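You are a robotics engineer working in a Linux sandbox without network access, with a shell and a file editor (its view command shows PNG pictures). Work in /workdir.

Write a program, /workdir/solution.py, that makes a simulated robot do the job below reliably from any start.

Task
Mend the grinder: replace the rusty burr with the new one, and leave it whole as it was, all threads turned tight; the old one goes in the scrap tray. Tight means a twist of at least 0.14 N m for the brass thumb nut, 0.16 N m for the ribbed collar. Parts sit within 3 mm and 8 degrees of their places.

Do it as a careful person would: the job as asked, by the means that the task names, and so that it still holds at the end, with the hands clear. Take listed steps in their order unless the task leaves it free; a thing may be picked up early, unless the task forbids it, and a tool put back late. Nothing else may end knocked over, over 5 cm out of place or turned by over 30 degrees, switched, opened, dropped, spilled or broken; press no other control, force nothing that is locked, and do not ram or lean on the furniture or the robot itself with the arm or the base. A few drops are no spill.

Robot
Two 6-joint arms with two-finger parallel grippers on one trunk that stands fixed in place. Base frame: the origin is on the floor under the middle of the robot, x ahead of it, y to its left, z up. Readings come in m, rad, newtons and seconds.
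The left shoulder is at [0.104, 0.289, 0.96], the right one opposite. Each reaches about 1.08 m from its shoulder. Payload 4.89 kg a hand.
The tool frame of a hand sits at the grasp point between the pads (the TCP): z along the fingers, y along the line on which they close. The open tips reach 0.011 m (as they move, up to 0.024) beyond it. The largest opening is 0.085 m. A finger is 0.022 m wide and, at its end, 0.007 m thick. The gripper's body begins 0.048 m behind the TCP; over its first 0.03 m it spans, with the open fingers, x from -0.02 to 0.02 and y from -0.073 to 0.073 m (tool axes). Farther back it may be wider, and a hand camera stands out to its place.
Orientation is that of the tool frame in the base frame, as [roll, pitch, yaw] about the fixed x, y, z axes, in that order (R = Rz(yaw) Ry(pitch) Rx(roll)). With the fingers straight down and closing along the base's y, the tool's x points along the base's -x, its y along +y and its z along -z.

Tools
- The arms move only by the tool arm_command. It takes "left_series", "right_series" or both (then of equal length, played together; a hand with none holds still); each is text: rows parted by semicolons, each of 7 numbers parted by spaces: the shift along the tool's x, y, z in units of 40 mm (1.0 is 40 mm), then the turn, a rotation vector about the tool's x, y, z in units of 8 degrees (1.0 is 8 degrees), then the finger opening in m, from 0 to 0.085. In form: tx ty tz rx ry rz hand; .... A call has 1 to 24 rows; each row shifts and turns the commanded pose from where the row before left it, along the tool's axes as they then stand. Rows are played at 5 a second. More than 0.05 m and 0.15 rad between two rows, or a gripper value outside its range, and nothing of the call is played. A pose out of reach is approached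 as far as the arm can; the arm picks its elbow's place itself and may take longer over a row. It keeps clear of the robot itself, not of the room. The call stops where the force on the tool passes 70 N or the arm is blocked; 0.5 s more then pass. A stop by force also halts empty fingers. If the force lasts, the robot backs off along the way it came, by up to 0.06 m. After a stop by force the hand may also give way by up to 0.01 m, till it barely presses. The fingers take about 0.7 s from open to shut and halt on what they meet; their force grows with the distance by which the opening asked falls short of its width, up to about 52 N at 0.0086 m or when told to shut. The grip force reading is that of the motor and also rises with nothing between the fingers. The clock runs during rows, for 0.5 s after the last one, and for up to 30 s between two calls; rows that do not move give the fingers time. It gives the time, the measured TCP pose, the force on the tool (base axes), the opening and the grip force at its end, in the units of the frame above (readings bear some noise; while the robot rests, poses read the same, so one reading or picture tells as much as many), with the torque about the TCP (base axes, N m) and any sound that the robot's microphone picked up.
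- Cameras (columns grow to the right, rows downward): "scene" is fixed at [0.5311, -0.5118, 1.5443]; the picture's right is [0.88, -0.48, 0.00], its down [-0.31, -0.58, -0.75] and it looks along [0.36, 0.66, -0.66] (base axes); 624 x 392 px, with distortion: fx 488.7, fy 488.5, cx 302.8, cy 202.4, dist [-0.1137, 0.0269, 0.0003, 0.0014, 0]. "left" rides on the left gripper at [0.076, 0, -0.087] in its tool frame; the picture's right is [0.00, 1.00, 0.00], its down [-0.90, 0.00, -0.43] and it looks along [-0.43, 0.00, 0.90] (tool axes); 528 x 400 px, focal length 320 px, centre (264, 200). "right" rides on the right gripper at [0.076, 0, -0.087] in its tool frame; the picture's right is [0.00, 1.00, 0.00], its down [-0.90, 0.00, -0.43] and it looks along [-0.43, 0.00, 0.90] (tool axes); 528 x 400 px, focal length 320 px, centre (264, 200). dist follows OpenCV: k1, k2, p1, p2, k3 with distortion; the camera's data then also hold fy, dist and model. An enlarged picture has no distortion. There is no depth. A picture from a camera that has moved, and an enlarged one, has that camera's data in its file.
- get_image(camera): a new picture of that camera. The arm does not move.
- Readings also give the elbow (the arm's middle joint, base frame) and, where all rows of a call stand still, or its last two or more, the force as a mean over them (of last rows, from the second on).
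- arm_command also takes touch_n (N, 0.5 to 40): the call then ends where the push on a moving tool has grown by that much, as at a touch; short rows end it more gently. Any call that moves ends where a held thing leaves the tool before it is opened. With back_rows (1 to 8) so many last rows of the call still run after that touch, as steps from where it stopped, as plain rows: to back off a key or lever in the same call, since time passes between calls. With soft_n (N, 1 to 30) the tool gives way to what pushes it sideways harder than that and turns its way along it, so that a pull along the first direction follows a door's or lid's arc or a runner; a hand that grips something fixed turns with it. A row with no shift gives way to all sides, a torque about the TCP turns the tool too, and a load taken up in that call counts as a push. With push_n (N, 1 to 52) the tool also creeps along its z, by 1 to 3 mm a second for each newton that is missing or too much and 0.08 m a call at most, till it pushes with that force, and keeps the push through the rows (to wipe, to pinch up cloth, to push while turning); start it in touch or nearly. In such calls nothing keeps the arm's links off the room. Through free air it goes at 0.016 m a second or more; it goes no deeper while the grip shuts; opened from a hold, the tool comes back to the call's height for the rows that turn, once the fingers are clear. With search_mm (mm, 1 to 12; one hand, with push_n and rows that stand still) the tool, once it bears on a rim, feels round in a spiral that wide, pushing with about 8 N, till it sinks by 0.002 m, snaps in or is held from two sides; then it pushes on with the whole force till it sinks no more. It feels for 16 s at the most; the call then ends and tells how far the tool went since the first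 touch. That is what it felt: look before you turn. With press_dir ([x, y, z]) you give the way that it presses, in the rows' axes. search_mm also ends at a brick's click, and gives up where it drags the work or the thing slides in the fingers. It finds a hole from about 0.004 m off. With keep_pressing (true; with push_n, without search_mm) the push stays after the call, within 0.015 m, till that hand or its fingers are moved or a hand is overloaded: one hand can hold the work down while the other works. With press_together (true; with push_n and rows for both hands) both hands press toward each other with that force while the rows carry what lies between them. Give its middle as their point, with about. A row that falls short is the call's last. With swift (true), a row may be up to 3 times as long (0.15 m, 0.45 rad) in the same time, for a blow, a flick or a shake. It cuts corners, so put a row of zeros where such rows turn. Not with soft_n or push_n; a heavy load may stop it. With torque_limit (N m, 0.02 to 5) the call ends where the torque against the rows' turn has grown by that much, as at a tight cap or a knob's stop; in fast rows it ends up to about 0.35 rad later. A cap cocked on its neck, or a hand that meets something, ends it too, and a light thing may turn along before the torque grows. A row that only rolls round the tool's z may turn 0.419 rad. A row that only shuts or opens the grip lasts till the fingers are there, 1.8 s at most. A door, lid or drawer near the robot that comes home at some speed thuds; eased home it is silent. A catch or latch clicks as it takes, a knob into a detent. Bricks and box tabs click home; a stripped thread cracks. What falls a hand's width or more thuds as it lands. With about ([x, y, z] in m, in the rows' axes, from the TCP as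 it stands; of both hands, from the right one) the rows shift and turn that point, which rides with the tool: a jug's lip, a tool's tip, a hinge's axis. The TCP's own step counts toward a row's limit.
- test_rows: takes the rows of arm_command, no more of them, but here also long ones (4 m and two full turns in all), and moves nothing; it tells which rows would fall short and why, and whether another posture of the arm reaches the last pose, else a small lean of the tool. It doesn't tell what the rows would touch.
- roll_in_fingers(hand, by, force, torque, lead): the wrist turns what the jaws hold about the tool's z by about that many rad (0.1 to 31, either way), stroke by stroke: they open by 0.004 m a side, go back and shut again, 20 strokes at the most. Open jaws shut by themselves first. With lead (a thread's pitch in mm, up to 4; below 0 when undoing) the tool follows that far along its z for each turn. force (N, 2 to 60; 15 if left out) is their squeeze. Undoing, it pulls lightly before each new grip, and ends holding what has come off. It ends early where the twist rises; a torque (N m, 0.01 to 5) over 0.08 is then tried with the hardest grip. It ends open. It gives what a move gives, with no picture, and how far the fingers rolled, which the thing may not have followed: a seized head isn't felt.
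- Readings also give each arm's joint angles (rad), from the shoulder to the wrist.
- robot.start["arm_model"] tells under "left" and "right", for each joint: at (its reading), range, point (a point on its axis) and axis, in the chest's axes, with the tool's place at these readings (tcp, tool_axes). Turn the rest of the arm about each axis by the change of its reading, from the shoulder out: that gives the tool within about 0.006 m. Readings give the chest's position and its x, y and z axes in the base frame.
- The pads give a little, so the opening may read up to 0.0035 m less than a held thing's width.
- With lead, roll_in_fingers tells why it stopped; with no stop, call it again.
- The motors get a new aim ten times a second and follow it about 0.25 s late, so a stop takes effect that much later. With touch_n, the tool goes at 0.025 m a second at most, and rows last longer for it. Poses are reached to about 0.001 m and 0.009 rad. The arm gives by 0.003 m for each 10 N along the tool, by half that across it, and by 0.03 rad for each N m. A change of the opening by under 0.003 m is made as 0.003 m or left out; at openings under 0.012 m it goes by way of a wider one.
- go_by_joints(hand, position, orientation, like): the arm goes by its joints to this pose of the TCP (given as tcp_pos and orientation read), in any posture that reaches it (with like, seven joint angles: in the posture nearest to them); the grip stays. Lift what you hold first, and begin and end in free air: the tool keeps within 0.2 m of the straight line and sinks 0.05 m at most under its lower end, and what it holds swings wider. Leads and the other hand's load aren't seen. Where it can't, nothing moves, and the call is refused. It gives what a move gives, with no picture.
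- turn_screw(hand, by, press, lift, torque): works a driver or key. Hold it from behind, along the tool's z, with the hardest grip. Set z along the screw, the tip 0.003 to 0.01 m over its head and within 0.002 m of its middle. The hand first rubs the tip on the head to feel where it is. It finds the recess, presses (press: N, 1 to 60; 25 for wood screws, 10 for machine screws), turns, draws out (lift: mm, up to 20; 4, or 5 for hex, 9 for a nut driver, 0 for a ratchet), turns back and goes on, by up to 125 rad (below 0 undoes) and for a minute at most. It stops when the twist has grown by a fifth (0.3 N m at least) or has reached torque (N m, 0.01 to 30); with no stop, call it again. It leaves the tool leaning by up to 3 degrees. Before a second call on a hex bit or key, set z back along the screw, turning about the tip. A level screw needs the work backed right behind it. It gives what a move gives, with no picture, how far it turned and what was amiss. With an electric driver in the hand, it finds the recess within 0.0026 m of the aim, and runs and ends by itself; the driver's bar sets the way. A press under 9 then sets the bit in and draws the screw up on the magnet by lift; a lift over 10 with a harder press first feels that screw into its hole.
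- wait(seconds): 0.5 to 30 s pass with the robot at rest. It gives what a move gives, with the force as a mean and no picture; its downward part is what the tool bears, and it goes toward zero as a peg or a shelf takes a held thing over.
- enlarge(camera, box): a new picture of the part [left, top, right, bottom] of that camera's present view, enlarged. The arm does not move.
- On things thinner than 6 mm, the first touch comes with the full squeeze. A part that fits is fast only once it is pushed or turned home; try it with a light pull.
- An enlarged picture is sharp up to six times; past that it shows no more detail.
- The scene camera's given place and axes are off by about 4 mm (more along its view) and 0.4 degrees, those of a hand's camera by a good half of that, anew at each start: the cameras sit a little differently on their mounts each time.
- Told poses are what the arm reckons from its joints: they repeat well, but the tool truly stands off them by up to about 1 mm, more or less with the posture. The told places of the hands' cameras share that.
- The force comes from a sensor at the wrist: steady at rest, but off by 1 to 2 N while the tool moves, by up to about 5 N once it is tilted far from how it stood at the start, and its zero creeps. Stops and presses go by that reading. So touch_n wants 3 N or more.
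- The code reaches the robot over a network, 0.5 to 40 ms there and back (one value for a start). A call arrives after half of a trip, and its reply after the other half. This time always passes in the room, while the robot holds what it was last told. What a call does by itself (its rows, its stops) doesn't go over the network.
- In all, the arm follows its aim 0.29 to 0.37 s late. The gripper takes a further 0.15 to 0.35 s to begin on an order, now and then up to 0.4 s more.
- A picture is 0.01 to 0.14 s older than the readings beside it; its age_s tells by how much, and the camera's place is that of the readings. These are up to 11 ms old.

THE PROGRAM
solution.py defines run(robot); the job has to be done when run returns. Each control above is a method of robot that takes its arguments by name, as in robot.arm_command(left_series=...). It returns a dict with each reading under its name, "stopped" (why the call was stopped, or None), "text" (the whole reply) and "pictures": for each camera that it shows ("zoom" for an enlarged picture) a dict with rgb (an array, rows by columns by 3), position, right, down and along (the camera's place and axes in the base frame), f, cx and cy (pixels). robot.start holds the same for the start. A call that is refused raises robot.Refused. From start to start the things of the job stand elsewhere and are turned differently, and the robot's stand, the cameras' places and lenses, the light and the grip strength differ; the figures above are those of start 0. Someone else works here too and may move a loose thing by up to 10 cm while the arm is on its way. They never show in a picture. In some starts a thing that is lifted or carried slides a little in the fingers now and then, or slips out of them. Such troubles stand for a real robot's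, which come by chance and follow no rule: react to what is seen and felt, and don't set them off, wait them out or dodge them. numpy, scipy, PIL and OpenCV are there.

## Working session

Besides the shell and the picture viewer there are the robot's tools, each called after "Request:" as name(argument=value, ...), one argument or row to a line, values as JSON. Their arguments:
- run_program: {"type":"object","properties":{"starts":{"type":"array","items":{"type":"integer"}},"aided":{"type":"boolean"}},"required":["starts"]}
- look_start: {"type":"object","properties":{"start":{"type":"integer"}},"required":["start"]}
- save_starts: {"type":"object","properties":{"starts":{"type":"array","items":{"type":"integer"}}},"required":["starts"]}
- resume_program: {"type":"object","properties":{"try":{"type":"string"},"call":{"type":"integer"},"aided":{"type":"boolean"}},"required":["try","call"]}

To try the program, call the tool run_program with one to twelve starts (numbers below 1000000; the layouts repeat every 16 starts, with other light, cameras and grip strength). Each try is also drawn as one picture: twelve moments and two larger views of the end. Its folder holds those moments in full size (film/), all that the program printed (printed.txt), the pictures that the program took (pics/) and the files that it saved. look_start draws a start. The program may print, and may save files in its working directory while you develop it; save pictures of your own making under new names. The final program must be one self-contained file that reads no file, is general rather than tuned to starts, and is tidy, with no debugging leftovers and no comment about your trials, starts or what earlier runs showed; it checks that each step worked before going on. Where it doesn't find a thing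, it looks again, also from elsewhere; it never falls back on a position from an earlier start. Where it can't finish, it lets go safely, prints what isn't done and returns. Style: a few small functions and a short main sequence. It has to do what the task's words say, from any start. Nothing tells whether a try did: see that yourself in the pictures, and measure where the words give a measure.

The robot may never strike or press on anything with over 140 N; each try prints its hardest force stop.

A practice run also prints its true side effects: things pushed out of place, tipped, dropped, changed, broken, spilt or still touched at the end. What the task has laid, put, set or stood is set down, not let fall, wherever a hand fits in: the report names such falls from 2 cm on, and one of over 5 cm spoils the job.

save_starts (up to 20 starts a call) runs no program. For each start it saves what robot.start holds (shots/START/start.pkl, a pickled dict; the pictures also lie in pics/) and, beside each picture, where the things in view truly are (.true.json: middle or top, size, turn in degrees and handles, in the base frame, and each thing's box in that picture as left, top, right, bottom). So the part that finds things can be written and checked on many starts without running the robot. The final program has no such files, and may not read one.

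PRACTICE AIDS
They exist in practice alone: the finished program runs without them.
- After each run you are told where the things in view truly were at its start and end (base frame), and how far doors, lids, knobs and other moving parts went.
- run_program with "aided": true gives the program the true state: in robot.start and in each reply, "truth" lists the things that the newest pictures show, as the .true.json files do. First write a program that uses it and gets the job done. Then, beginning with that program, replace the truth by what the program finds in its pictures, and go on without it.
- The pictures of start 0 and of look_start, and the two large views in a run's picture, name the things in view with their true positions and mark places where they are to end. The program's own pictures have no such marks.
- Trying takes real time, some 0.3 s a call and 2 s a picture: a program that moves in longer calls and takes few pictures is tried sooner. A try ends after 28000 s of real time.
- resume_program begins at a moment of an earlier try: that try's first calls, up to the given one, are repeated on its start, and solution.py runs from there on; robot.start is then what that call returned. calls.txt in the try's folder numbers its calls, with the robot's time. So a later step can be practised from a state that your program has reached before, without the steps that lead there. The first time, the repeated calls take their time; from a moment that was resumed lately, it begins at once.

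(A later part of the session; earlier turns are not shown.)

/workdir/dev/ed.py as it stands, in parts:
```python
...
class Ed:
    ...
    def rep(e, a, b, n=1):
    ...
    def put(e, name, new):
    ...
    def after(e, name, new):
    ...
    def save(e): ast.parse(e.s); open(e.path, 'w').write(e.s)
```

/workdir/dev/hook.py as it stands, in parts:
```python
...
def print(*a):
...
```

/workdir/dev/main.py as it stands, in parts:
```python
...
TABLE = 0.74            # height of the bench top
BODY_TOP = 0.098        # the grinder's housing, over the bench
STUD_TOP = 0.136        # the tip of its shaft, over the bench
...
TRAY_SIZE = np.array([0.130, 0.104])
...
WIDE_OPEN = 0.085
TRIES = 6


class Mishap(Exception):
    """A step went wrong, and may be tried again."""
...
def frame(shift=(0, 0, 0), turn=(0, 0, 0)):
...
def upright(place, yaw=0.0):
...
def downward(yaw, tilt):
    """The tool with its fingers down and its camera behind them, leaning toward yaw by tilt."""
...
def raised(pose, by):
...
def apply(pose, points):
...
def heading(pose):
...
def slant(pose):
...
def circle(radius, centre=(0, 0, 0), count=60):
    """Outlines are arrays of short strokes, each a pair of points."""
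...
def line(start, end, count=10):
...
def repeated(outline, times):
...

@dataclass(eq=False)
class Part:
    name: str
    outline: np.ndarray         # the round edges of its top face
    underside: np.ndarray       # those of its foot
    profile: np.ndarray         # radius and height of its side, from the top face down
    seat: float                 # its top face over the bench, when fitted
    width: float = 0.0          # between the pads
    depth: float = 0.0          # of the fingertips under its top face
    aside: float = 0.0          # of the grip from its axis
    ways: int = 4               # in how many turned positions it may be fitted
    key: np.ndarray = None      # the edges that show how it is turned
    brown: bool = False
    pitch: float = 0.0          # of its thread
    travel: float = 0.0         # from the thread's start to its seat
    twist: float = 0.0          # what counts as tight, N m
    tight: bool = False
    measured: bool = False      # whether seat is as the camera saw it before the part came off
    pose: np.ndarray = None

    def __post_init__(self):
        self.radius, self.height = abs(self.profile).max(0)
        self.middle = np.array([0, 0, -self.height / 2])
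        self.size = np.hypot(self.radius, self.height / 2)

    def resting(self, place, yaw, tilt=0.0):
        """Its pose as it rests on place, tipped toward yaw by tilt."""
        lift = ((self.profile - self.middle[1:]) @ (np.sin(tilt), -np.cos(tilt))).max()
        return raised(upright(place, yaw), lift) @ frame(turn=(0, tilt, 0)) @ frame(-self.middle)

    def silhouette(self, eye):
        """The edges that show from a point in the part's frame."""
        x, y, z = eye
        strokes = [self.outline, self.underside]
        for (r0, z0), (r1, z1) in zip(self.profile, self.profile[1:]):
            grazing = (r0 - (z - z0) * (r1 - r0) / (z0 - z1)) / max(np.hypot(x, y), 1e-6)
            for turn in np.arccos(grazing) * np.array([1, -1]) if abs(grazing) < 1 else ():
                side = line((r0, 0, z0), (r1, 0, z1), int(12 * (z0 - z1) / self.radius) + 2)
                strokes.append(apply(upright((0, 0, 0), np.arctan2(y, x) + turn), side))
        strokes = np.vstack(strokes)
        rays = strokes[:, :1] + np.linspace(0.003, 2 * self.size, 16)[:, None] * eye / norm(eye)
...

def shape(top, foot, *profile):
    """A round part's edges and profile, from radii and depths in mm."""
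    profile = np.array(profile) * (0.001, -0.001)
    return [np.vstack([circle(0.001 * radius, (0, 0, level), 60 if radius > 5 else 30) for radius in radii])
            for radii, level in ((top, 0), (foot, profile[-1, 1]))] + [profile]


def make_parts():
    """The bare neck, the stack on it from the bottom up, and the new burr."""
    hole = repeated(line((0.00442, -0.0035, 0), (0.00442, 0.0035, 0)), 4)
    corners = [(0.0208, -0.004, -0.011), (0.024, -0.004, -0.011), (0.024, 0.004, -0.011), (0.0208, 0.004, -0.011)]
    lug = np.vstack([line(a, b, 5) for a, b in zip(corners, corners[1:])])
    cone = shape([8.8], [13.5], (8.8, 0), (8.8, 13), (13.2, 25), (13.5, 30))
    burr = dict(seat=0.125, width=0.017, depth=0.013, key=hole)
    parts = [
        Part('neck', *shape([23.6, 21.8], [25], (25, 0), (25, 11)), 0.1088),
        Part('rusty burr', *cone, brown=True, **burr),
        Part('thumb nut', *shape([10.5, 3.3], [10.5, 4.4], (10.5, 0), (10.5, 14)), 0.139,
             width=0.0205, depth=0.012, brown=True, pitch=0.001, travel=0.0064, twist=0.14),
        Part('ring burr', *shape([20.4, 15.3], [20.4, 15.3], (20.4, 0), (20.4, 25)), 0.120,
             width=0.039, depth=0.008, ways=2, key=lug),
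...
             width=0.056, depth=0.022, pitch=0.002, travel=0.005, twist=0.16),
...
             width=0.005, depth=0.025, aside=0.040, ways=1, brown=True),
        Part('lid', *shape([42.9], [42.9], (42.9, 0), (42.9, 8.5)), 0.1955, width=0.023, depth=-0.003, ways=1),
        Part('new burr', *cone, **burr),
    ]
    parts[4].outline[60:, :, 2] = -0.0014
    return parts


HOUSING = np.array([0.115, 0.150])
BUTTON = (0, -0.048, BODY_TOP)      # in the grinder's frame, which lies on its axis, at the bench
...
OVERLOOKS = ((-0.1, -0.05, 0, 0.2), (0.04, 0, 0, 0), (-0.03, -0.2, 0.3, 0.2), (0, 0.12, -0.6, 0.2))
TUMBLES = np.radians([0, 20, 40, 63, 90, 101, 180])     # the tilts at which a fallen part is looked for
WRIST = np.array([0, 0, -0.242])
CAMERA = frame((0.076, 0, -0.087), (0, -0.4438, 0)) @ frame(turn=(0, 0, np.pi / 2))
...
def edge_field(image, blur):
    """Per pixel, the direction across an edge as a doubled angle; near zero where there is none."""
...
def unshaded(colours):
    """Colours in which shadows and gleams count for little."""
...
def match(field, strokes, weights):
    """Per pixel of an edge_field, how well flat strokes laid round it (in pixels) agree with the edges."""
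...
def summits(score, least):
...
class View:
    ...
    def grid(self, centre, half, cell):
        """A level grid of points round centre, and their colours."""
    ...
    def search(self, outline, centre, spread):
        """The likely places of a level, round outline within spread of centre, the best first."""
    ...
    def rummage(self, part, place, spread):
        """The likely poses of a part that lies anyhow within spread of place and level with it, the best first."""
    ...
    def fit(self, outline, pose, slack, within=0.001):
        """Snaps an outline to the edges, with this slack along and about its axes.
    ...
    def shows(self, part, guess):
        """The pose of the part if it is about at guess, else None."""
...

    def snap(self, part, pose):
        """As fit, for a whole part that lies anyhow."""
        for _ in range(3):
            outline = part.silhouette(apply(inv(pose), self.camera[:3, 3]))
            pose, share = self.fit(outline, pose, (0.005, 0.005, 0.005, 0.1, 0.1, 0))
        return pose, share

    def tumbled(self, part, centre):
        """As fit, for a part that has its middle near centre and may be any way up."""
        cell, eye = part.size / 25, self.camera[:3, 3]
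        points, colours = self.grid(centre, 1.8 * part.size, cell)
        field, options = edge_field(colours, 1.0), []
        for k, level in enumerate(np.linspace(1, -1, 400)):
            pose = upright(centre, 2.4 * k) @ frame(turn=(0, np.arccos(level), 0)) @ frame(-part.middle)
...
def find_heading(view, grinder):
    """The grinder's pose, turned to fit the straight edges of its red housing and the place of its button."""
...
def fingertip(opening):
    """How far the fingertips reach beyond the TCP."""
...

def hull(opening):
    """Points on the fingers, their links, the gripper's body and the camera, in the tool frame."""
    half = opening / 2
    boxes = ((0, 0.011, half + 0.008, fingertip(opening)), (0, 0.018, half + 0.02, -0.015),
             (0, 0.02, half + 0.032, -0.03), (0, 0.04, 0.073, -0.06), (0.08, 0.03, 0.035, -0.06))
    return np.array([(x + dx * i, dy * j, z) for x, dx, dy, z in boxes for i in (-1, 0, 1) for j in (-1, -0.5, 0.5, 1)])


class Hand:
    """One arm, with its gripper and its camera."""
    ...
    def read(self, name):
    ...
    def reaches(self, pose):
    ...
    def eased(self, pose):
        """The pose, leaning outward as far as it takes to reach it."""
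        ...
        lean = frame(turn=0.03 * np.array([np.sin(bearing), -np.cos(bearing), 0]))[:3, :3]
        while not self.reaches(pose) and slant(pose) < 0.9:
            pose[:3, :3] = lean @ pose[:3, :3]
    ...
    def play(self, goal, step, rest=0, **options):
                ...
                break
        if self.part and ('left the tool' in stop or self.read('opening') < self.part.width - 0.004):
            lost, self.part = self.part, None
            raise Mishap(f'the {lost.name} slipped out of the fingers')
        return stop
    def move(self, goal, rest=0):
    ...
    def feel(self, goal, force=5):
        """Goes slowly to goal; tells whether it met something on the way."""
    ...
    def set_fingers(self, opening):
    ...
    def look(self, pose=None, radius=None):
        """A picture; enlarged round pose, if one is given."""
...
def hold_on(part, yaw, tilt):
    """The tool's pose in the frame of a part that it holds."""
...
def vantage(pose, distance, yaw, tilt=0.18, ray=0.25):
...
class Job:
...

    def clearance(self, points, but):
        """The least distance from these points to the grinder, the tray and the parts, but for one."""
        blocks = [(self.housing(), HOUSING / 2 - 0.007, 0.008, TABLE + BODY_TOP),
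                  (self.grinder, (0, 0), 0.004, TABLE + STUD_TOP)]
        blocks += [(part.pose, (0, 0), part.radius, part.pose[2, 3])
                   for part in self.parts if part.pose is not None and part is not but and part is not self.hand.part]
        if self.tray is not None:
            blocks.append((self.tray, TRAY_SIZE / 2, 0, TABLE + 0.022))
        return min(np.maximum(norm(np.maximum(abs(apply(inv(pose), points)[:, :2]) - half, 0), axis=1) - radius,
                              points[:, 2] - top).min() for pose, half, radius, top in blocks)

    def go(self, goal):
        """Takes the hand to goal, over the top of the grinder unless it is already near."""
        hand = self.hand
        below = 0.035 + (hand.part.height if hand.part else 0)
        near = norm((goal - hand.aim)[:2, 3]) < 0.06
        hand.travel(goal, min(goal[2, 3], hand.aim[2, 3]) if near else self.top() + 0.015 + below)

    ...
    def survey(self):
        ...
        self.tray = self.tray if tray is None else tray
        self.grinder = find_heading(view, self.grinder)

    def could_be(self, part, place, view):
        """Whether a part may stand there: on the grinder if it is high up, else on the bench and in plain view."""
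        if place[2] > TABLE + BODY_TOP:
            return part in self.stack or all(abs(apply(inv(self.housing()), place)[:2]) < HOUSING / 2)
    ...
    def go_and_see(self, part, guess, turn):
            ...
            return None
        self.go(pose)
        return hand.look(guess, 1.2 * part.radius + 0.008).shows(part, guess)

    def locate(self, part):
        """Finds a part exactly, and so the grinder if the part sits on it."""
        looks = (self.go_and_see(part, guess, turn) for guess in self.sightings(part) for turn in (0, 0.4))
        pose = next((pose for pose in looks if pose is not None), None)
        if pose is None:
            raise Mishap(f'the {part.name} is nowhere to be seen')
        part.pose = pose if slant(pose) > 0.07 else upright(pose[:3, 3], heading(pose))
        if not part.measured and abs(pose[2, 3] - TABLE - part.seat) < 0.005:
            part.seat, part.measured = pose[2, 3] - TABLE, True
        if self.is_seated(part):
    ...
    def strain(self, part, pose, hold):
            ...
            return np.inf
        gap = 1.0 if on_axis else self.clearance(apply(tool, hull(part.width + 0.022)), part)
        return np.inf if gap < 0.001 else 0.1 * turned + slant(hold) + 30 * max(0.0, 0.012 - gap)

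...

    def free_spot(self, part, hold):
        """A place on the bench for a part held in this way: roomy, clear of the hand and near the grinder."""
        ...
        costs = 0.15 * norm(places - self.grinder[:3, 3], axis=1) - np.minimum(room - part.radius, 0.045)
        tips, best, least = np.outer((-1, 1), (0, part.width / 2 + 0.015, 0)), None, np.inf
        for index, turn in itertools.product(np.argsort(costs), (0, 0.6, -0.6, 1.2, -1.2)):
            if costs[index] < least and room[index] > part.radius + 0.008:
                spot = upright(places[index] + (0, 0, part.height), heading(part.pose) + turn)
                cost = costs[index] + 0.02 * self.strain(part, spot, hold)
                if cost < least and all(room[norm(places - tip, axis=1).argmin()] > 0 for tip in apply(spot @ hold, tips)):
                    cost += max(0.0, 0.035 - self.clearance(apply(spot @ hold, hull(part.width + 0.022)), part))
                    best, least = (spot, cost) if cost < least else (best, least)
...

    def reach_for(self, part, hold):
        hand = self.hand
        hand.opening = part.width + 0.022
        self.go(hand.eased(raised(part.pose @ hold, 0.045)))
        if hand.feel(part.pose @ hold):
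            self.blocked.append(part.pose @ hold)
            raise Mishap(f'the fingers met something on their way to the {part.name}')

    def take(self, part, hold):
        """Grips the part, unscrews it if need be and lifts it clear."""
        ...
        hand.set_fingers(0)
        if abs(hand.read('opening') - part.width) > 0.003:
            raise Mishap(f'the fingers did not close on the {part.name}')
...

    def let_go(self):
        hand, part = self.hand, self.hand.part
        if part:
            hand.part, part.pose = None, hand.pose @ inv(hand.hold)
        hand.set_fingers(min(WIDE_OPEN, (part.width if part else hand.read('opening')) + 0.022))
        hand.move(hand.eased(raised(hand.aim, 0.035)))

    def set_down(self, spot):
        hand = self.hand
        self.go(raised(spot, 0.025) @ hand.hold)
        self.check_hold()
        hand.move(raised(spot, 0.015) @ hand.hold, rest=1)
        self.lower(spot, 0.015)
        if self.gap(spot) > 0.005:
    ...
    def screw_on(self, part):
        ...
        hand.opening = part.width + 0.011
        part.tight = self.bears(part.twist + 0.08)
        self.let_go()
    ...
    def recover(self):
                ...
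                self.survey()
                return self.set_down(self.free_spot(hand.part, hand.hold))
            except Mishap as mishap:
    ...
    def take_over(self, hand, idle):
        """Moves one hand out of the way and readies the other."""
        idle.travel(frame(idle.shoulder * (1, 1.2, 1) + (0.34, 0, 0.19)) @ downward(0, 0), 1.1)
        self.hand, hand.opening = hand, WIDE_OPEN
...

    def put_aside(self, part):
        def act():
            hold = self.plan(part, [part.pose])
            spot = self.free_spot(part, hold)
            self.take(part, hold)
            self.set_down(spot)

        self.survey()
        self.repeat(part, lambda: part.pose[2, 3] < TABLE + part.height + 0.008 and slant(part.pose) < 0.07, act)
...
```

```bash
cd /workdir; cat > /tmp/e.py <<'E'
import sys; sys.path.insert(0, 'dev')
from ed import Ed
e = Ed()
e.rep("TRIES = 6\n", "TRIES = 8\nASKEW, TOPPLED, UPSIDE_DOWN = 0.15, 0.7, 2.3    # slants of a part from which it counts as such\n")
e.put('Part', '''
@dataclass(eq=False)
class Part:
    name: str
    outline: np.ndarray         # the round edges of its top face
    others: np.ndarray          # the edges of its foot and of its lugs
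    profile: np.ndarray         # radius and height of its side, from the top face down
    seat: float                 # its top face over the bench, when fitted
    width: float = 0.0          # between the pads
    depth: float = 0.0          # of the fingertips under its top face
    aside: float = 0.0          # of the grip from its axis
    ways: int = 1               # in how many turned positions it may be fitted
    key: np.ndarray = None      # the edges that show how it is turned
    brown: bool = False
    pitch: float = 0.0          # of its thread
    travel: float = 0.0         # from the thread's start to its seat
    twist: float = 0.0          # what counts as tight, N m
    tight: bool = False
    measured: bool = False      # whether seat is as the camera saw it before the part came off
    fallen: bool = False
    pose: np.ndarray = None

    def __post_init__(self):
        self.radius, self.height = abs(self.profile).max(0)
        self.middle = np.array([0, 0, -self.height / 2])
        self.size = np.hypot(self.radius, self.height / 2)

    def span(self):
        """Between the pads, as it is taken by the end that is up."""
        return 2 * self.profile[-1, 0] if slant(self.pose) > UPSIDE_DOWN else self.width

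    def resting(self, place, yaw, tilt=0.0):
        """Its pose as it rests on place, tipped toward yaw by tilt."""
        lift = ((self.profile - self.middle[1:]) @ (np.sin(tilt), -np.cos(tilt))).max()
        return raised(upright(place, yaw), lift) @ frame(turn=(0, tilt, 0)) @ frame(-self.middle)

    def ground(self, pose):
        """The place on which it rests at this pose."""
        return apply(pose, self.middle) - apply(self.resting((0, 0, 0), 0, slant(pose)), self.middle)

    def silhouette(self, eye):
        """The edges that show from a point in the part's frame."""
        x, y, z = eye
        strokes = [self.outline, self.others]
        for (r0, z0), (r1, z1) in zip(self.profile, self.profile[1:]):
            grazing = (r0 - (z - z0) * (r1 - r0) / (z0 - z1)) / max(np.hypot(x, y), 1e-6)
            for turn in np.arccos(grazing) * np.array([1, -1]) if abs(grazing) < 1 else ():
                side = line((r0, 0, z0), (r1, 0, z1), int(12 * (z0 - z1) / self.radius) + 2)
                strokes.append(apply(upright((0, 0, 0), np.arctan2(y, x) + turn), side))
        strokes = np.vstack(strokes)
        rays = strokes[:, :1] + np.linspace(0.003, 2 * self.size, 16)[:, None] * eye / norm(eye)
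        solid = np.interp(-rays[..., 2], -self.profile[:, 1], self.profile[:, 0], left=0, right=0)
        return strokes[np.all(norm(rays[..., :2], axis=2) > solid - 0.0005, axis=1)]
''')
e.put('shape', '''
def shape(top, foot, *profile):
    """A round part's edges and profile, from radii and depths in mm."""
    profile = np.array(profile) * (0.001, -0.001)
    return [np.vstack([circle(0.001 * radius, (0, 0, level), 60 if radius > 5 else 30) for radius in radii])
            for radii, level in ((top, 0), (foot, profile[-1, 1]))] + [profile]
''')
e.put('make_parts', '''
def make_parts():
    """The bare neck, the stack on it from the bottom up, and the new burr."""
    hole = repeated(line((0.00442, -0.0035, 0), (0.00442, 0.0035, 0)), 4)
    corners = [(0.0208, -0.004, -0.011), (0.024, -0.004, -0.011), (0.024, 0.004, -0.011), (0.0208, 0.004, -0.011)]
    lug = np.vstack([line(a, b, 5) for a, b in zip(corners, corners[1:])])
    cone = shape([8.8], [13.5], (8.8, 0), (8.8, 13), (13.2, 25), (13.5, 30))
    burr = dict(seat=0.125, width=0.017, depth=0.013, ways=4, key=hole)
    neck = Part('neck', *shape([23.6, 21.8], [25], (25, 0), (25, 11)), 0.1088)
    nut = Part('thumb nut', *shape([10.5, 3.3], [10.5, 4.4], (10.5, 0), (10.5, 14)), 0.139,
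               width=0.0205, depth=0.012, ways=4, brown=True, pitch=0.001, travel=0.0064, twist=0.14)
    ring = Part('ring burr', *shape([20.4, 15.3], [20.4, 15.3], (20.4, 0), (20.4, 25)), 0.120,
                width=0.039, depth=0.008, ways=2, key=lug)
    ring.others = np.vstack([ring.others, repeated(lug, 2), repeated(lug - (0, 0, 0.007), 2)])
    collar = Part('collar', *shape([28.7, 22.3], [28.7, 25.9], (28.7, 0), (28.7, 37)), 0.1364,
                  width=0.056, depth=0.022, ways=4, pitch=0.002, travel=0.005, twist=0.16)
    collar.outline[60:] -= (0, 0, 0.0014)       # its bore is chamfered
    hopper = Part('hopper', *shape([41.8, 38.8], [20.5], (41.8, 0), (41.8, 30), (21, 56), (20.5, 70)), 0.194,
                  width=0.005, depth=0.025, aside=0.040, brown=True)
    lid = Part('lid', *shape([42.9], [42.9], (42.9, 0), (42.9, 8.5)), 0.1955, width=0.023, depth=-0.003)
    return neck, Part('rusty burr', *cone, brown=True, **burr), nut, ring, collar, hopper, lid, Part('new burr', *cone, **burr)
''')
e.put('View.snap', '''
    def snap(self, part, pose):
        """As fit, for the whole of a part that lies anyhow."""
        for within in np.maximum(part.size / np.array([8, 16, 64]), 0.001):
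            outline = part.silhouette(apply(inv(pose), self.camera[:3, 3]))
            pose, share = self.fit(outline, pose, (0.005, 0.005, 0.005, 0.1, 0.1, 0.05), within)
        return pose, share

    def either_way(self, part, pose, guess):
        """The part as it is at pose or end for end, whichever fits better; in doubt, as guessed."""
        fits = [self.snap(part, start) for start in (pose, pose @ frame(2 * part.middle, (0, np.pi, 0)))]
        return max(fits, key=lambda fit: fit[1] + 0.02 * fit[0][:3, 2] @ guess[:3, 2])[0]
''')
e.put('View.tumbled', '''
    def tumbled(self, part, guess, spread):
        """The pose of the part if it lies anyhow within spread of guess, else None."""
        fits = [self.snap(part, pose) for pose in self.rummage(part, part.ground(guess), spread)[:12]]
        pose, share = max(fits, key=lambda fit: fit[1], default=(None, 0))
        if share < 0.5:
            return None
        pose = self.either_way(part, pose, guess)
        ray, above = pose[:3, 3] - self.camera[:3, 3], part.ground(pose)[2] - TABLE
        return frame(-ray * above / ray[2]) @ pose if above < 0.015 else pose
''')
e.rep("while not self.reaches(pose) and slant(pose) < 0.9:", "while not self.reaches(pose) and pose[2, 2] < -0.62:")
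e.rep("""self.read('opening') < self.part.width - 0.004):
            lost, self.part = self.part, None
""", """self.read('opening') < self.part.span() - 0.004):
            lost, self.part = self.part, None
            lost.pose, lost.fallen = self.pose @ inv(self.hold), True
""")
e.put('hull', '''
def hull(opening):
    """Points on the fingers, their links, the gripper's body, the camera and the wrist, in the tool frame."""
    half = opening / 2
    boxes = ((0, 0.011, half + 0.008, fingertip(opening)), (0, 0.018, half + 0.02, -0.015),
             (0, 0.02, half + 0.032, -0.03), (0, 0.04, 0.073, -0.06), (0.08, 0.03, 0.035, -0.06),
             (0, 0.04, 0.04, -0.13), (0, 0.045, 0.045, -0.2))
    return np.array([(x + dx * i, dy * j, z) for x, dx, dy, z in boxes for i in (-1, 0, 1) for j in (-1, -0.5, 0.5, 1)])
''')
e.after('hold_on', '''
def holds_to_turn(part, tilts):
    """The holds on the upper end of a part that keep the hand off the bench at these tilts, with their bite."""
    poses, span = [part.resting((0, 0, 0), 0, tilt) for tilt in tilts], part.span()
    for yaw, tilt, depth, beyond in itertools.product(
            (0, np.pi), np.arange(48) * np.pi / 24, (0.002, 0.004, 0.006), (0.002, 0.005, 0.008)):
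        tool = downward(yaw, tilt)
        place = (0, 0, depth - part.height) if tilts[0] > UPSIDE_DOWN else tool[:3, 1] * part.aside - (0, 0, depth)
        hold = frame(place + (beyond - fingertip(span)) * tool[:3, 2]) @ tool
        if span < 0.07 and all(apply(pose @ hold, hull(span))[:, 2].min() > 0.0015 for pose in poses):
            yield hold, depth + beyond
''')
e.put('Job.clearance', '''
    def clearance(self, points, but):
        """The least distance from these points to the grinder, the tray and the parts, but for one."""
        blocks = [(self.housing(), HOUSING / 2 - 0.007, 0.008, TABLE + BODY_TOP),
                  (self.grinder @ frame(BUTTON), (0, 0), 0.008, TABLE + BODY_TOP + 0.006),
                  (self.grinder, (0, 0), self.neck.radius, TABLE + self.neck.seat),
                  (self.grinder, (0, 0), 0.004, TABLE + STUD_TOP)]
        blocks += [(upright(part.pose[:3, 3]), (0, 0), part.radius, part.pose[2, 3])
                   for part in self.parts if part.pose is not None and part is not but and part is not self.hand.part]
        if self.tray is not None:
            blocks.append((self.tray, TRAY_SIZE / 2, 0, TABLE + 0.022))
        return min(np.maximum(norm(np.maximum(abs(apply(inv(pose), points)[:, :2]) - half, 0), axis=1) - radius,
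                              points[:, 2] - top).min() for pose, half, radius, top in blocks)
''')
e.rep("        near = norm((goal - hand.aim)[:2, 3]) < 0.06\n", "        near = norm((goal - hand.aim)[:2, 3]) < 0.06 and slant(inv(hand.aim) @ goal) < 0.7\n")
e.put('Job.overlook', '''
    def overlook(self, number, *detail):
        """A view of the bench round the grinder, from one of several places."""
        ahead, aside, yaw, tilt = OVERLOOKS[number]
        self.go(vantage(upright(self.grinder[:3, 3] + (ahead, aside, 0)), 0.5, yaw, tilt, 0.13 + tilt))
        return self.hand.look(*detail)
''')
e.rep("""        self.grinder = find_heading(view, self.grinder)

""", """        self.grinder = find_heading(view, self.grinder)
        for part in self.stack:
            part.pose = self.seat_of(part)

""")
e.put('Job.sightings', '''
    def seek_standing(self, part, number):
        """Where the part seems to stand, as seen from one of the overlooks."""
        heights = [part.seat] if part in self.stack else [part.height]
        if part.pose is not None:
            heights += [height for height in (part.height, part.seat, BODY_TOP + part.height) if height not in heights]
        yaw = heading(self.grinder if part.pose is None else part.pose)
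        for height in heights:
            view, centre = self.overlook(number), np.array([*self.grinder[:2, 3], TABLE + height])
            places = view.search(part.outline, centre, 0.45 if height < BODY_TOP else 0.16)
            guesses = [upright(place, yaw) for place in places if self.could_be(part, place, view)][:3]
            yield from [self.hand.look(guess, 2 * part.radius).shows(part, guess) for guess in guesses]

    def seek_lying(self, part, number):
        """Where the part seems to lie: patch by patch on the grinder and the bench, from where it last was."""
        last = part.ground(part.pose)
        places = [self.grinder[:3, 3] + (0, 0, level) for level in (BODY_TOP, self.top() - TABLE - 0.015)]
        places += [np.array([last[0] + x, last[1] + y, TABLE]) for x, y in itertools.product((-0.18, 0, 0.18), repeat=2)]
        for place in sorted(places, key=lambda place: norm((place - last)[:2])):
            guess = part.resting(place, 0)
            yield self.overlook(number, guess, 0.1 + part.size).tumbled(part, guess, 0.1)

    def sightings(self, part):
        """Where the part may be, as the whole bench is searched from one place after another."""
        yield part.pose
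        for number in range(len(OVERLOOKS)):
            yield from self.seek_standing(part, number)
            if part.fallen:
                yield from self.seek_lying(part, number)
        if part.pose is not None and not part.fallen:
            yield from self.seek_lying(part, 0)
''')
e.rep("""        self.go(pose)
        return hand.look(guess, 1.2 * part.radius + 0.008).shows(part, guess)
""", """        self.go(pose)
        if slant(guess) > ASKEW:
            view = hand.look(guess @ frame(part.middle), 1.2 * part.size + 0.015)
            guess = view.tumbled(part, guess, 0.015)
            if guess is None or slant(guess) > ASKEW:
                return guess
        view = hand.look(guess, 1.2 * part.radius + 0.008)
        pose = view.shows(part, guess)
        if pose is not None and part.fallen and not self.is_on_axis(pose):
            return max(pose, view.either_way(part, pose, pose), key=lambda pose: slant(pose) > UPSIDE_DOWN)
        return pose
""")
e.rep("looks = (self.go_and_see(part, guess, turn) for guess in self.sightings(part) for turn in (0, 0.4))",
      "guesses = (guess for guess in self.sightings(part) if guess is not None)\n        looks = (self.go_and_see(part, guess, turn) for guess in guesses for turn in (0, 0.4))")
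e.rep("apply(tool, hull(part.width + 0.022)), part)\n        return np.inf if gap < 0.001 else 0.1 * turned + slant(hold) + 30", "apply(tool, hull(part.span() + 0.022)), part)\n        return np.inf if gap < 0.001 else 0.1 * turned + 30")
e.put('Job.plan', '''
    def easiest(self, part, options):
        """Of poses of a part, each with a hold, a cost and goals: the pose and hold that serve best."""
        rated = []
        for pose, hold, cost, goals in options:
            cost += self.strain(part, pose, hold) + sum(0.3 * (norm(pose @ hold - tool) < 0.9) for tool in self.blocked)
            if cost < np.inf:
                rated += [(cost + self.strain(part, goal, hold), pose, hold) for goal in goals]
        cost, pose, hold = min(rated, key=lambda option: option[0], default=(np.inf, None, None))
        if cost == np.inf:
            raise Mishap(f'no hold on the {part.name} is within reach')
        return pose, hold

    def plan(self, part, goals):
        """The easiest hold that serves to take the part and to put it at one of the goals."""
        ways = itertools.product(np.arange(24) * np.pi / 12, [0] if part.pitch else np.arange(0, 0.6, 0.09))
        return self.easiest(part, [(part.pose, hold_on(part, yaw, tilt), 2 * tilt, goals) for yaw, tilt in ways])[1]

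    def plan_turn(self, part, tilt):
        """The easiest hold that serves to turn a toppled part to this tilt."""
        now, place, (x, y, _) = slant(part.pose), part.ground(part.pose), part.pose[:3, 2]
        yaws = np.arange(12) * np.pi / 6 if now > np.pi - ASKEW else [np.arctan2(y, x)]
        part.pose, hold = self.easiest(part, [
            (part.resting(place, yaw, now), hold, -60 * bite,
             [part.resting((*place[:2], TABLE + 0.25), yaw + turn, tilt) for turn in TURNS])
            for hold, bite in holds_to_turn(part, (now, tilt)) for yaw in yaws])
        return hold
''')
e.rep("def free_spot(self, part, hold):", "def free_spot(self, part, hold, tilt=0.0):")
e.rep("(0, part.width / 2 + 0.015, 0)), None", "(0, part.span() / 2 + 0.015, 0)), None")
e.rep("np.argsort(costs), (0, 0.6, -0.6, 1.2, -1.2))", "np.argsort(costs), TURNS)")
e.rep("WRIST = np", "TURNS = (0, 0.6, -0.6, 1.2, -1.2)       # by which a part may be turned as it is put aside\nWRIST = np")
e.rep("spot = upright(places[index] + (0, 0, part.height), heading(part.pose) + turn)", "spot = part.resting(places[index], heading(part.pose) + turn, tilt)")
e.rep("apply(spot @ hold, hull(part.width + 0.022))", "apply(spot @ hold, hull(part.span() + 0.022))")
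e.put('Job.reach_for', '''
    def reach_for(self, part, hold):
        hand, tool = self.hand, part.pose @ hold
        hand.opening = part.span() + 0.022
        self.go(hand.eased(tool @ frame((0, 0, -0.045)) if slant(part.pose) > TOPPLED else raised(tool, 0.045)))
        if hand.feel(tool):
            self.blocked.append(tool)
            raise Mishap(f'the fingers met something on their way to the {part.name}')
''')
e.rep("if abs(hand.read('opening') - part.width) > 0.003:", "if abs(hand.read('opening') - part.span()) > 0.003:")
e.put('Job.let_go', '''
    def let_go(self):
        hand, part = self.hand, self.hand.part
        opening = (part.span() if part else hand.read('opening')) + 0.022
        if part:
            hand.part, part.pose = None, hand.pose @ inv(hand.hold)
        hand.set_fingers(min(WIDE_OPEN, opening))
        hand.move(hand.eased(raised(hand.aim, 0.035)))
''')
e.rep("""        self.go(raised(spot, 0.025) @ hand.hold)
        self.check_hold()
""", """        self.go(raised(spot, 0.025) @ hand.hold)
        if slant(hand.part.pose) < TOPPLED:
            self.check_hold()
""")
e.after('Job.set_down', '''
    def set_aside(self, part):
        """Moves a part to a free spot; a toppled one is turned toward upright, by a quarter turn at the most."""
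        tilt = max(0.0, slant(part.pose) - np.pi / 2)
        hold = self.plan_turn(part, tilt) if slant(part.pose) > TOPPLED else self.plan(part, [part.pose])
        spot = self.free_spot(part, hold, tilt)
        self.take(part, hold)
        self.set_down(spot)
''')
e.rep("part.tight = self.bears(part.twist + 0.08)", "part.tight = 'nothing' not in stop and self.bears(part.twist + 0.08)")
e.rep("return self.set_down(self.free_spot(hand.part, hand.hold))", "return self.set_down(self.free_spot(hand.part, hand.hold, max(0.0, slant(hand.part.pose) - np.pi / 2)))")
e.rep("""                    return
                act()
""", """                    return
                if slant(part.pose) > ASKEW:
                    self.survey()
                    self.set_aside(part)
                else:
                    act()
""")
e.put('Job.put_aside', '''
    def put_aside(self, part):
        def is_done():
            return part.pose[2, 3] < TABLE + part.height + 0.008 and slant(part.pose) < 0.07

        self.survey()
        self.repeat(part, is_done, lambda: self.set_aside(part))
''')
e.rep("idle.shoulder * (1, 1.2, 1) + (0.34, 0, 0.19)", "idle.shoulder * (1, 1.6, 1) + (0.26, 0, 0.16)")
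e.save()
E
python3 /tmp/e.py; grep -n "nothing" runs/*/log.txt runs/*/printed.txt | grep -i roll | cut -c1-200 | head -3
cat > dev/t20.py <<'E'
import sys, glob, pickle, time; sys.path.insert(0, 'dev')
from main import *
from ov import load, draw
from PIL import Image
np.set_printoptions(precision=1, suppress=True)
parts = {p.name: p for p in make_parts()}; ims = []
for name, ns in (('thumb nut', (84, 102, 104)), ('new burr', (85, 108, 110)), ('collar', (87, 120, 122)), ('hopper', (88, 126, 128)), ('ring burr', (86, 114, 116))):
    for n in ns:
        view, rgb, v = load('032_start49', n); p = parts[name]; rgb = rgb.copy()
        t0 = time.time(); pose = view.tumbled(p, p.resting((*v['at'][:2, 3] + (0.003, -0.002), TABLE), 0), 0.015)
        if pose is None: print(name, n, None)
        else:
            print(name, n, 'share %.2f/%.2f tilt %.0f axis %.0f' % (view.snap(p, pose)[1], view.snap(p, pose @ frame(2 * p.middle, (0, np.pi, 0)))[1], np.degrees(slant(pose)), np.degrees(np.arctan2(pose[1, 2], pose[0, 2]))), (apply(pose, p.middle) - v['at'][:3, 3]) * 1e3, '%.1fs' % (time.time() - t0))
            draw(rgb, view, p.silhouette(apply(inv(pose), view.camera[:3, 3])), pose)
        ims.append(cv2.resize(rgb, (396, 300), interpolation=cv2.INTER_AREA))
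Image.fromarray(np.hstack([np.vstack(ims[k:k + 3]) for k in range(0, len(ims), 3)])).save('dev/o.png')
for name, p in parts.items():
    for t in (63, 90, 101, 180):
        p.pose = p.resting((0, 0, 0), 0, np.radians(t)); t0 = time.time()
        hs = list(holds_to_turn(p, (np.radians(t), max(0, np.radians(t - 90)))))
        print(name, t, len(hs), hs and max(b for _, b in hs), end=' | ')
    print(time.time() - t0)
E
python3 dev/t20.py
```

```text
runs/019_start22/printed.txt:82:[235 646s]   roll 31 rolled 2.443 z 0.9026 F [-0.4, 0.2, 0.5] the grip shut on nothing
runs/019_start27/printed.txt:64:[192 582s]   roll 31 rolled 2.443 z 0.9004 F [-0.5, 0.5, 0.4] the grip shut on nothing
thumb nut 84 share 0.85/0.75 tilt 90 axis -109 [ 1.1 -0.6 -0.5] 0.8s
thumb nut 102 share 0.73/0.65 tilt 86 axis -110 [ 0.6 -0.5 -0.1] 0.8s
thumb nut 104 share 0.84/0.75 tilt 90 axis -108 [ 1.5  0.1 -0.5] 0.8s
new burr 85 share 0.72/0.34 tilt 101 axis -125 [ 1.3 -1.1 -0.6] 0.7s
new burr 108 share 0.58/0.61 tilt 98 axis -128 [ 0.1 -0.  -0.3] 0.9s
new burr 110 share 0.65/0.42 tilt 104 axis -125 [0.7 0.6 0.2] 0.8s
collar 87 None
collar 120 share 0.86/0.57 tilt 180 axis -107 [1.2 1.2 0.5] 0.8s
collar 122 share 0.83/0.54 tilt 180 axis -29 [1.3 1.3 0.7] 0.8s
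hopper 88 share 0.74/0.25 tilt 63 axis 104 [1.5 0.6 0.1] 0.7s
hopper 126 share 0.81/0.18 tilt 64 axis 104 [1.6 0.5 0.2] 0.8s
hopper 128 share 0.86/0.26 tilt 64 axis 104 [1.5 0.8 0.3] 0.8s
ring burr 86 share 0.79/0.76 tilt 0 axis 160 [1.1 0.4 0.7] 0.8s
ring burr 114 share 0.83/0.79 tilt 1 axis 142 [0.9 0.6 0.8] 0.8s
ring burr 116 share 0.80/0.76 tilt 1 axis 177 [1.4 1.  0.8] 0.9s
neck 63 21 0.009000000000000001 | neck 90 4 0.006 | neck 101 30 0.011 | neck 180 4 0.006 | 0.08384418487548828
rusty burr 63 146 0.014 | rusty burr 90 48 0.014 | rusty burr 101 15 0.011 | rusty burr 180 47 0.014 | 0.10450363159179688
thumb nut 63 41 0.01 | thumb nut 90 1 0.004 | thumb nut 101 4 0.006 | thumb nut 180 1 0.004 | 0.10803747177124023
ring burr 63 140 0.014 | ring burr 90 65 0.014 | ring burr 101 74 0.014 | ring burr 180 62 0.014 | 0.11077260971069336
collar 63 177 0.014 | collar 90 93 0.014 | collar 101 102 0.014 | collar 180 93 0.014 | 0.11148190498352051
hopper 63 214 0.014 | hopper 90 141 0.014 | hopper 101 152 0.014 | hopper 180 138 0.014 | 0.1116793155670166
lid 63 7 0.006 | lid 90 2 0.004 | lid 101 53 0.014 | lid 180 0 [] | 0.025125980377197266
new burr 63 146 0.014 | new burr 90 48 0.014 | new burr 101 15 0.011 | new burr 180 47 0.014 | 0.09792852401733398
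```

View /workdir/dev/o.png

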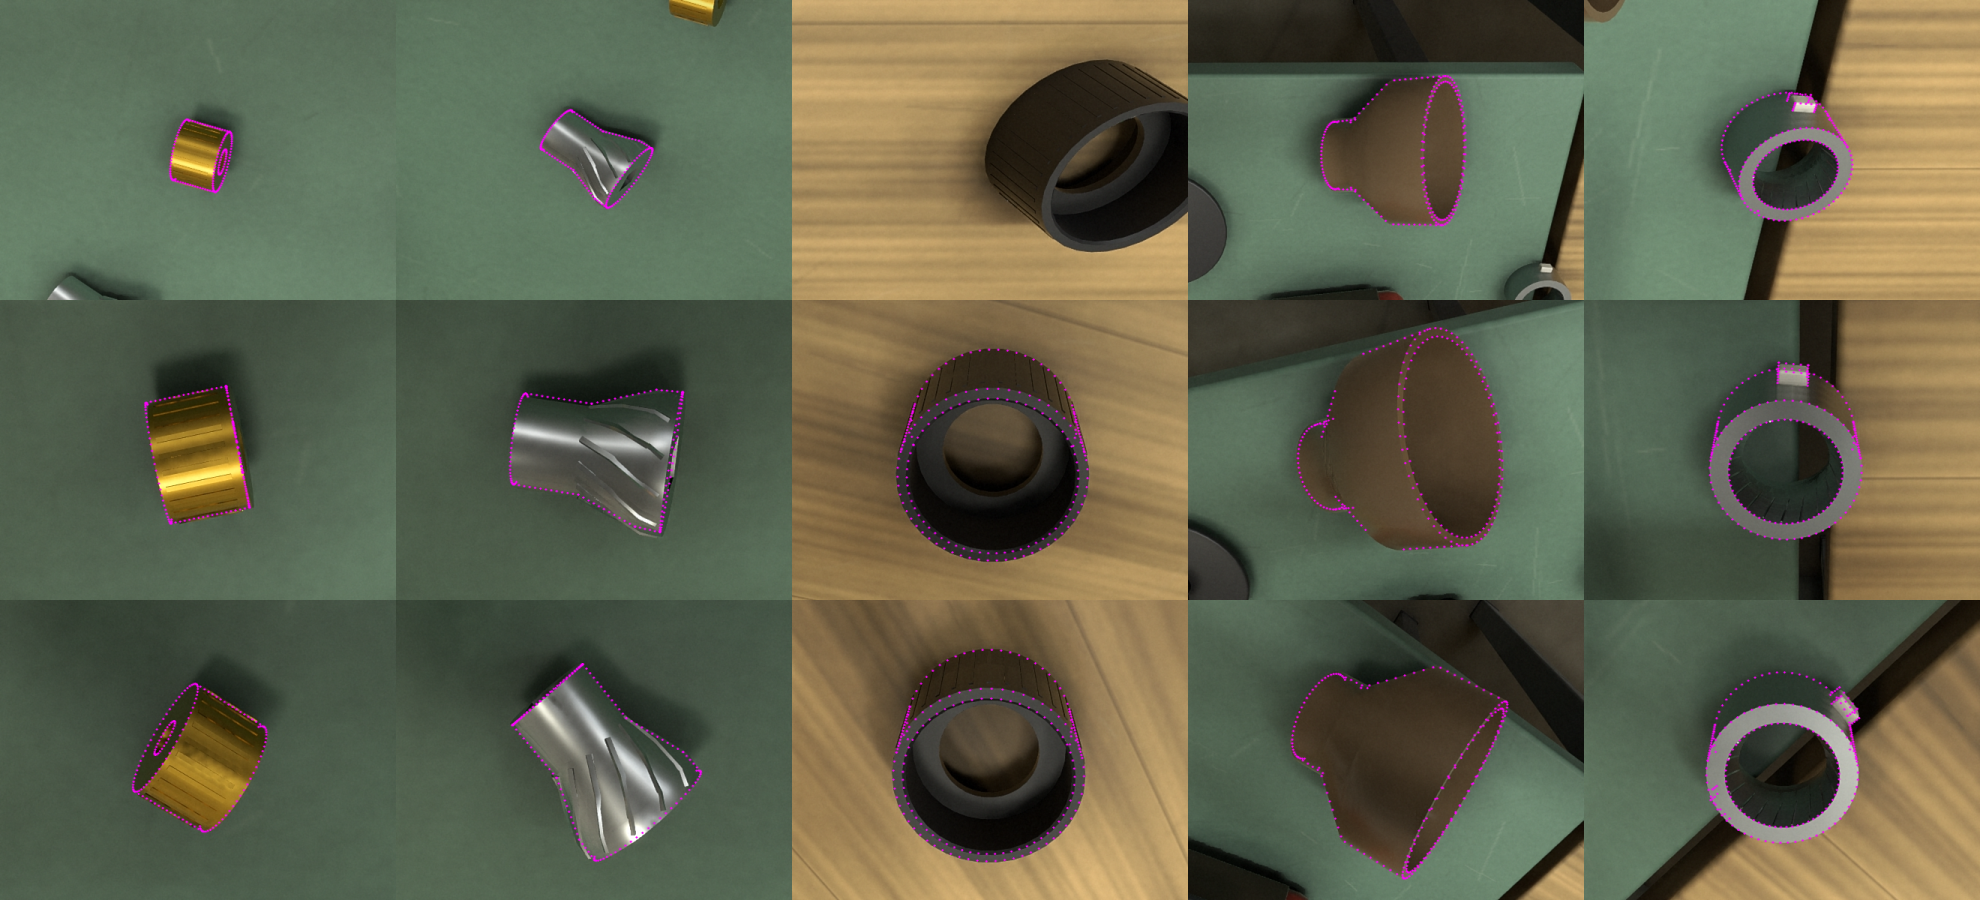

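```bash
cd /workdir; cat > /tmp/e.py <<'E'
import sys; sys.path.insert(0, 'dev')
from ed import Ed
e = Ed()
e.rep("int(12 * (z0 - z1) / self.radius) + 2)", "int(18 * (z0 - z1) / self.radius) + 2)")
e.put('View.either_way', '''
    def is_upside_down(self, part, pose):
        """Whether a part that seems to stand at pose fits the picture better on its head."""
        return self.snap(part, pose @ frame(2 * part.middle, (0, np.pi, 0)))[1] > self.snap(part, pose)[1] + 0.015
''')
e.put('View.tumbled', '''
    def tumbled(self, part, guess, spread):
        """The pose of the part if it lies anyhow within spread of guess, else None."""
        fits = [self.snap(part, pose) for pose in self.rummage(part, guess, spread)[:12]]
        pose, share = max(fits, key=lambda fit: fit[1], default=(None, 0))
        if share < 0.5:
            return None
        ray, above = pose[:3, 3] - self.camera[:3, 3], part.ground(pose)[2] - TABLE
        return frame(-ray * above / ray[2]) @ pose if above < 0.015 else pose
''')
e.put('View.rummage', '''
    def rummage(self, part, guess, spread):
        """The likely poses of a part within spread of guess, the best first; a toppled guess tells its ends apart."""
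        place, eye, cell = part.ground(guess), self.camera[:3, 3], max(part.size / 20, spread / 200)
        centre = place + (0, 0, part.radius)
        points, colours = self.grid(centre, spread + 1.2 * part.size, cell)
        field, found = edge_field(40 * unshaded(colours), 1.2), []

        def agreement(pose):
            if slant(guess) > TOPPLED and pose[:3, 2] @ guess[:3, 2] < 0:
                return 0 * field[..., 0]
            strokes = part.silhouette(apply(inv(pose), eye))
            rays = apply(pose, strokes) - eye
            flat = eye - centre + rays * (centre - eye)[2] / rays[..., 2:]
            weights = norm(np.diff(flat, axis=1), axis=2) / norm(np.diff(strokes, axis=1), axis=2)
            return match(field, flat / cell, weights / weights.sum() ** 0.7)

        for tilt in TUMBLES:
            poses = [part.resting(place, yaw, tilt) for yaw in np.linspace(0, 2 * np.pi, int(30 * np.sin(tilt)) + 2)[1:]]
            scores = np.array([agreement(pose) for pose in poses])
            found += [(scores[:, i, j].max(), frame(points[i, j] - centre) @ poses[scores[:, i, j].argmax()])
                      for i, j in np.argwhere(summits(scores.max(0), 0.5 * scores.max()))]
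        return [pose for _, pose in sorted(found, key=lambda option: -option[0])]
''')
e.rep("""        if pose is not None and part.fallen and not self.is_on_axis(pose):
            return max(pose, view.either_way(part, pose, pose), key=lambda pose: slant(pose) > UPSIDE_DOWN)
""", """        if pose is not None and part.fallen and not self.is_on_axis(pose) and view.is_upside_down(part, pose):
            return pose @ frame(2 * part.middle, (0, np.pi, 0))
""")
e.rep("""        self.size = np.hypot(self.radius, self.height / 2)
""", """        self.size = np.hypot(self.radius, self.height / 2)
        self.flip = frame(2 * self.middle, (0, np.pi, 0))
""")
e.rep("pose @ frame(2 * part.middle, (0, np.pi, 0))", "pose @ part.flip", 2)
e.after('Part.span', '''
    def righted(self):
        """The tilt to which one hold turns it; from there it settles on its foot or its side."""
        return max(0.0, slant(self.pose) - 1.25)
''')
e.put('Job.set_aside', '''
    def set_aside(self, part):
        """Moves a part to a free spot, and turns it toward upright if it has toppled."""
        hold = self.plan_turn(part) if slant(part.pose) > TOPPLED else self.plan(part, [part.pose])
        spot = self.free_spot(part, hold)
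        self.take(part, hold)
        self.set_down(spot)
''')
e.rep("self.free_spot(hand.part, hand.hold, max(0.0, slant(hand.part.pose) - np.pi / 2))", "self.free_spot(hand.part, hand.hold)")
e.rep("def free_spot(self, part, hold, tilt=0.0):", "def free_spot(self, part, hold):")
e.rep("heading(part.pose) + turn, tilt)", "heading(part.pose) + turn, part.righted())")
e.put('Job.plan_turn', '''
    def plan_turn(self, part):
        """The easiest hold that serves to turn a toppled part toward upright."""
        tilt, place, (x, y, _) = slant(part.pose), part.ground(part.pose), part.pose[:3, 2]
        yaws = np.arange(12) * np.pi / 6 if tilt > np.pi - ASKEW else [np.arctan2(y, x)]
        part.pose, hold = self.easiest(part, [
            (part.resting(place, yaw, tilt), hold, -60 * bite,
             [part.resting((*place[:2], TABLE + 0.25), yaw + turn, part.righted()) for turn in TURNS])
            for hold, bite in holds_to_turn(part) for yaw in yaws])
        return hold
''')
e.put('holds_to_turn', '''
def holds_to_turn(part):
    """The holds on a toppled part that keep the hand off the bench as it is turned, each with its bite."""
    poses = [part.resting((0, 0, 0), 0, tilt) for tilt in (slant(part.pose), part.righted())]
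    span, by_foot = part.span(), slant(part.pose) > UPSIDE_DOWN
    for yaw, tilt, depth, beyond in itertools.product(
            (0, np.pi), np.arange(48) * np.pi / 24, (0.002, 0.004, 0.006), (0.002, 0.004, 0.006)):
        tool = downward(yaw, tilt)
        place = (0, 0, depth - part.height) if by_foot else tool[:3, 1] * part.aside - (0, 0, depth)
        hold = frame(place + (beyond - fingertip(span)) * tool[:3, 2]) @ tool
        if span < 0.07 and all(apply(pose @ hold, hull(span))[:, 2].min() > 0.002 for pose in poses):
            yield hold, depth + beyond
''')
e.save()
E
python3 /tmp/e.py; python3 - <<'E'
s = open('/workdir/dev/t20.py').read()
s = s.replace("hs = list(holds_to_turn(p, (np.radians(t), max(0, np.radians(t - 90)))))", "hs = list(holds_to_turn(p))")
s = s.replace("print(name, t, len(hs), hs and max(b for _, b in hs), end=' | ')", "b = max((b for _, b in hs), default=0); print(name, t, len(hs), round(b * 1e3), [int(np.degrees(np.arcsin((p.pose @ h)[2, 0]))) for h, c in hs if c == b], end=' | ')")
open('/workdir/dev/t20.py', 'w').write(s)
E
python3 dev/t20.py
```

```text
thumb nut 84 share 0.78/0.87 tilt 90 axis 71 [ 1.2 -0.5 -0.5] 0.7s
thumb nut 102 share 0.68/0.61 tilt 87 axis -111 [-5.   1.6 -0.1] 0.7s
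thumb nut 104 share 0.68/0.84 tilt 90 axis 72 [ 1.4  0.3 -0.5] 0.7s
new burr 85 share 0.70/0.31 tilt 101 axis -125 [ 1.3 -1.  -0.6] 0.7s
new burr 108 share 0.51/0.53 tilt 98 axis -128 [ 0.  -0.  -0.3] 0.5s
new burr 110 share 0.65/0.44 tilt 101 axis -125 [ 0.8  0.2 -0.5] 0.6s
collar 87 share 0.61/0.48 tilt 180 axis 127 [0.9 0.7 0.6] 0.5s
collar 120 share 0.82/0.59 tilt 180 axis 116 [1.1 1.2 0.6] 0.6s
collar 122 share 0.77/0.52 tilt 180 axis -29 [1.3 1.2 0.7] 0.5s
hopper 88 share 0.76/0.28 tilt 63 axis 104 [1.6 0.6 0.1] 0.5s
hopper 126 share 0.80/0.21 tilt 64 axis 104 [1.6 0.5 0.2] 0.5s
hopper 128 share 0.84/0.26 tilt 64 axis 104 [1.4 0.8 0.3] 0.5s
ring burr 86 share 0.79/0.76 tilt 0 axis 157 [1.1 0.4 0.7] 0.5s
ring burr 114 share 0.82/0.79 tilt 1 axis 140 [0.9 0.6 0.8] 0.6s
ring burr 116 share 0.80/0.76 tilt 1 axis 176 [1.4 1.  0.7] 0.5s
neck 63 20 8 [62, 62, 62] | neck 90 105 12 [74, 67, 59, 52, 44, -44] | neck 101 114 12 [78, 71, 63, 56, 48, 41, 33, -3, -10, -18, -25, -33, -41] | neck 180 13 8 [0, 0, 0] | 0.0638129711151123
rusty burr 63 145 12 [62, 55, 47, 40, 32, 25, 70, 12, 4, -3, -10, -17, -25, -32, -40] | rusty burr 90 99 12 [37, 30, 7, 0, -7, -14, -22, -30, -37] | rusty burr 101 37 12 [3, -3] | rusty burr 180 121 12 [75, 67, 59, 52, 45, 37, 0, -7, -15, -22, -29, -37] | 0.09476661682128906
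thumb nut 63 45 8 [62, 62, 62, 55, 55, 55, 47, 47, 47, 40, 40, 70, 70, -40, -40] | thumb nut 90 21 8 [37, -7, -30, -37] | thumb nut 101 30 10 [33, -33] | thumb nut 180 20 8 [-15, -22] | 0.07801461219787598
ring burr 63 140 12 [62, 55, 47, 40, 32, 25, 78, 70, 4, -3, -10, -17, -25, -32, -40] | ring burr 90 115 12 [67, 59, 52, 44, 37, 30, 0, -7, -14, -22, -30, -37] | ring burr 101 125 12 [71, 63, 56, 48, 41, 33, 3, -3, -10, -18, -25, -33, -41] | ring burr 180 114 12 [67, 59, 52, 45, 37, 29, 0, -7, -15, -22, -29, -37] | 0.08249306678771973
collar 63 177 12 [62, 55, 47, 40, 32, 25, 17, 85, 78, 70, 12, 4, -3, -10, -17, -25, -32, -40, -47] | collar 90 150 12 [74, 67, 59, 52, 44, 37, 30, 22, 14, 7, 0, -7, -14, -22, -30, -37] | collar 101 145 12 [78, 71, 63, 56, 48, 41, 33, 26, 11, 3, -3, -10, -18, -25, -33, -41] | collar 180 153 12 [75, 67, 59, 52, 45, 37, 29, 7, 0, -7, -15, -22, -29, -37, -44] | 0.08222532272338867
hopper 63 215 12 [62, 55, 47, 40, 32, 25, 17, 10, 3, 85, 78, 70, 27, 19, 12, 4, -3, -10, -17, -25, -32, -40, -47] | hopper 90 198 12 [82, 74, 67, 59, 52, 44, 37, 30, 22, 14, 7, 22, 14, 7, 0, -7, -14, -22, -30, -37, -44, -52] | hopper 101 189 12 [85, 78, 71, 63, 56, 48, 41, 33, 26, 18, 10, 19, 11, 3, -3, -10, -18, -25, -33, -41, -48] | hopper 180 198 12 [90, 82, 75, 67, 59, 52, 45, 37, 29, 22, 15, 15, 7, 0, -7, -15, -22, -29, -37, -44, -52, -59] | 0.1120307445526123
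lid 63 5 6 [62, 62] | lid 90 143 12 [82, 74, 67, 59, 52, 44, 37, 0, -7, -14, -22, -30, -37, -44, -52] | lid 101 149 12 [85, 78, 71, 63, 56, 48, 41, 33, 3, -3, -10, -18, -25, -33, -41, -48] | lid 180 0 0 [] | 0.03459811210632324
new burr 63 145 12 [62, 55, 47, 40, 32, 25, 70, 12, 4, -3, -10, -17, -25, -32, -40] | new burr 90 99 12 [37, 30, 7, 0, -7, -14, -22, -30, -37] | new burr 101 37 12 [3, -3] | new burr 180 121 12 [75, 67, 59, 52, 45, 37, 0, -7, -15, -22, -29, -37] | 0.08823919296264648
```

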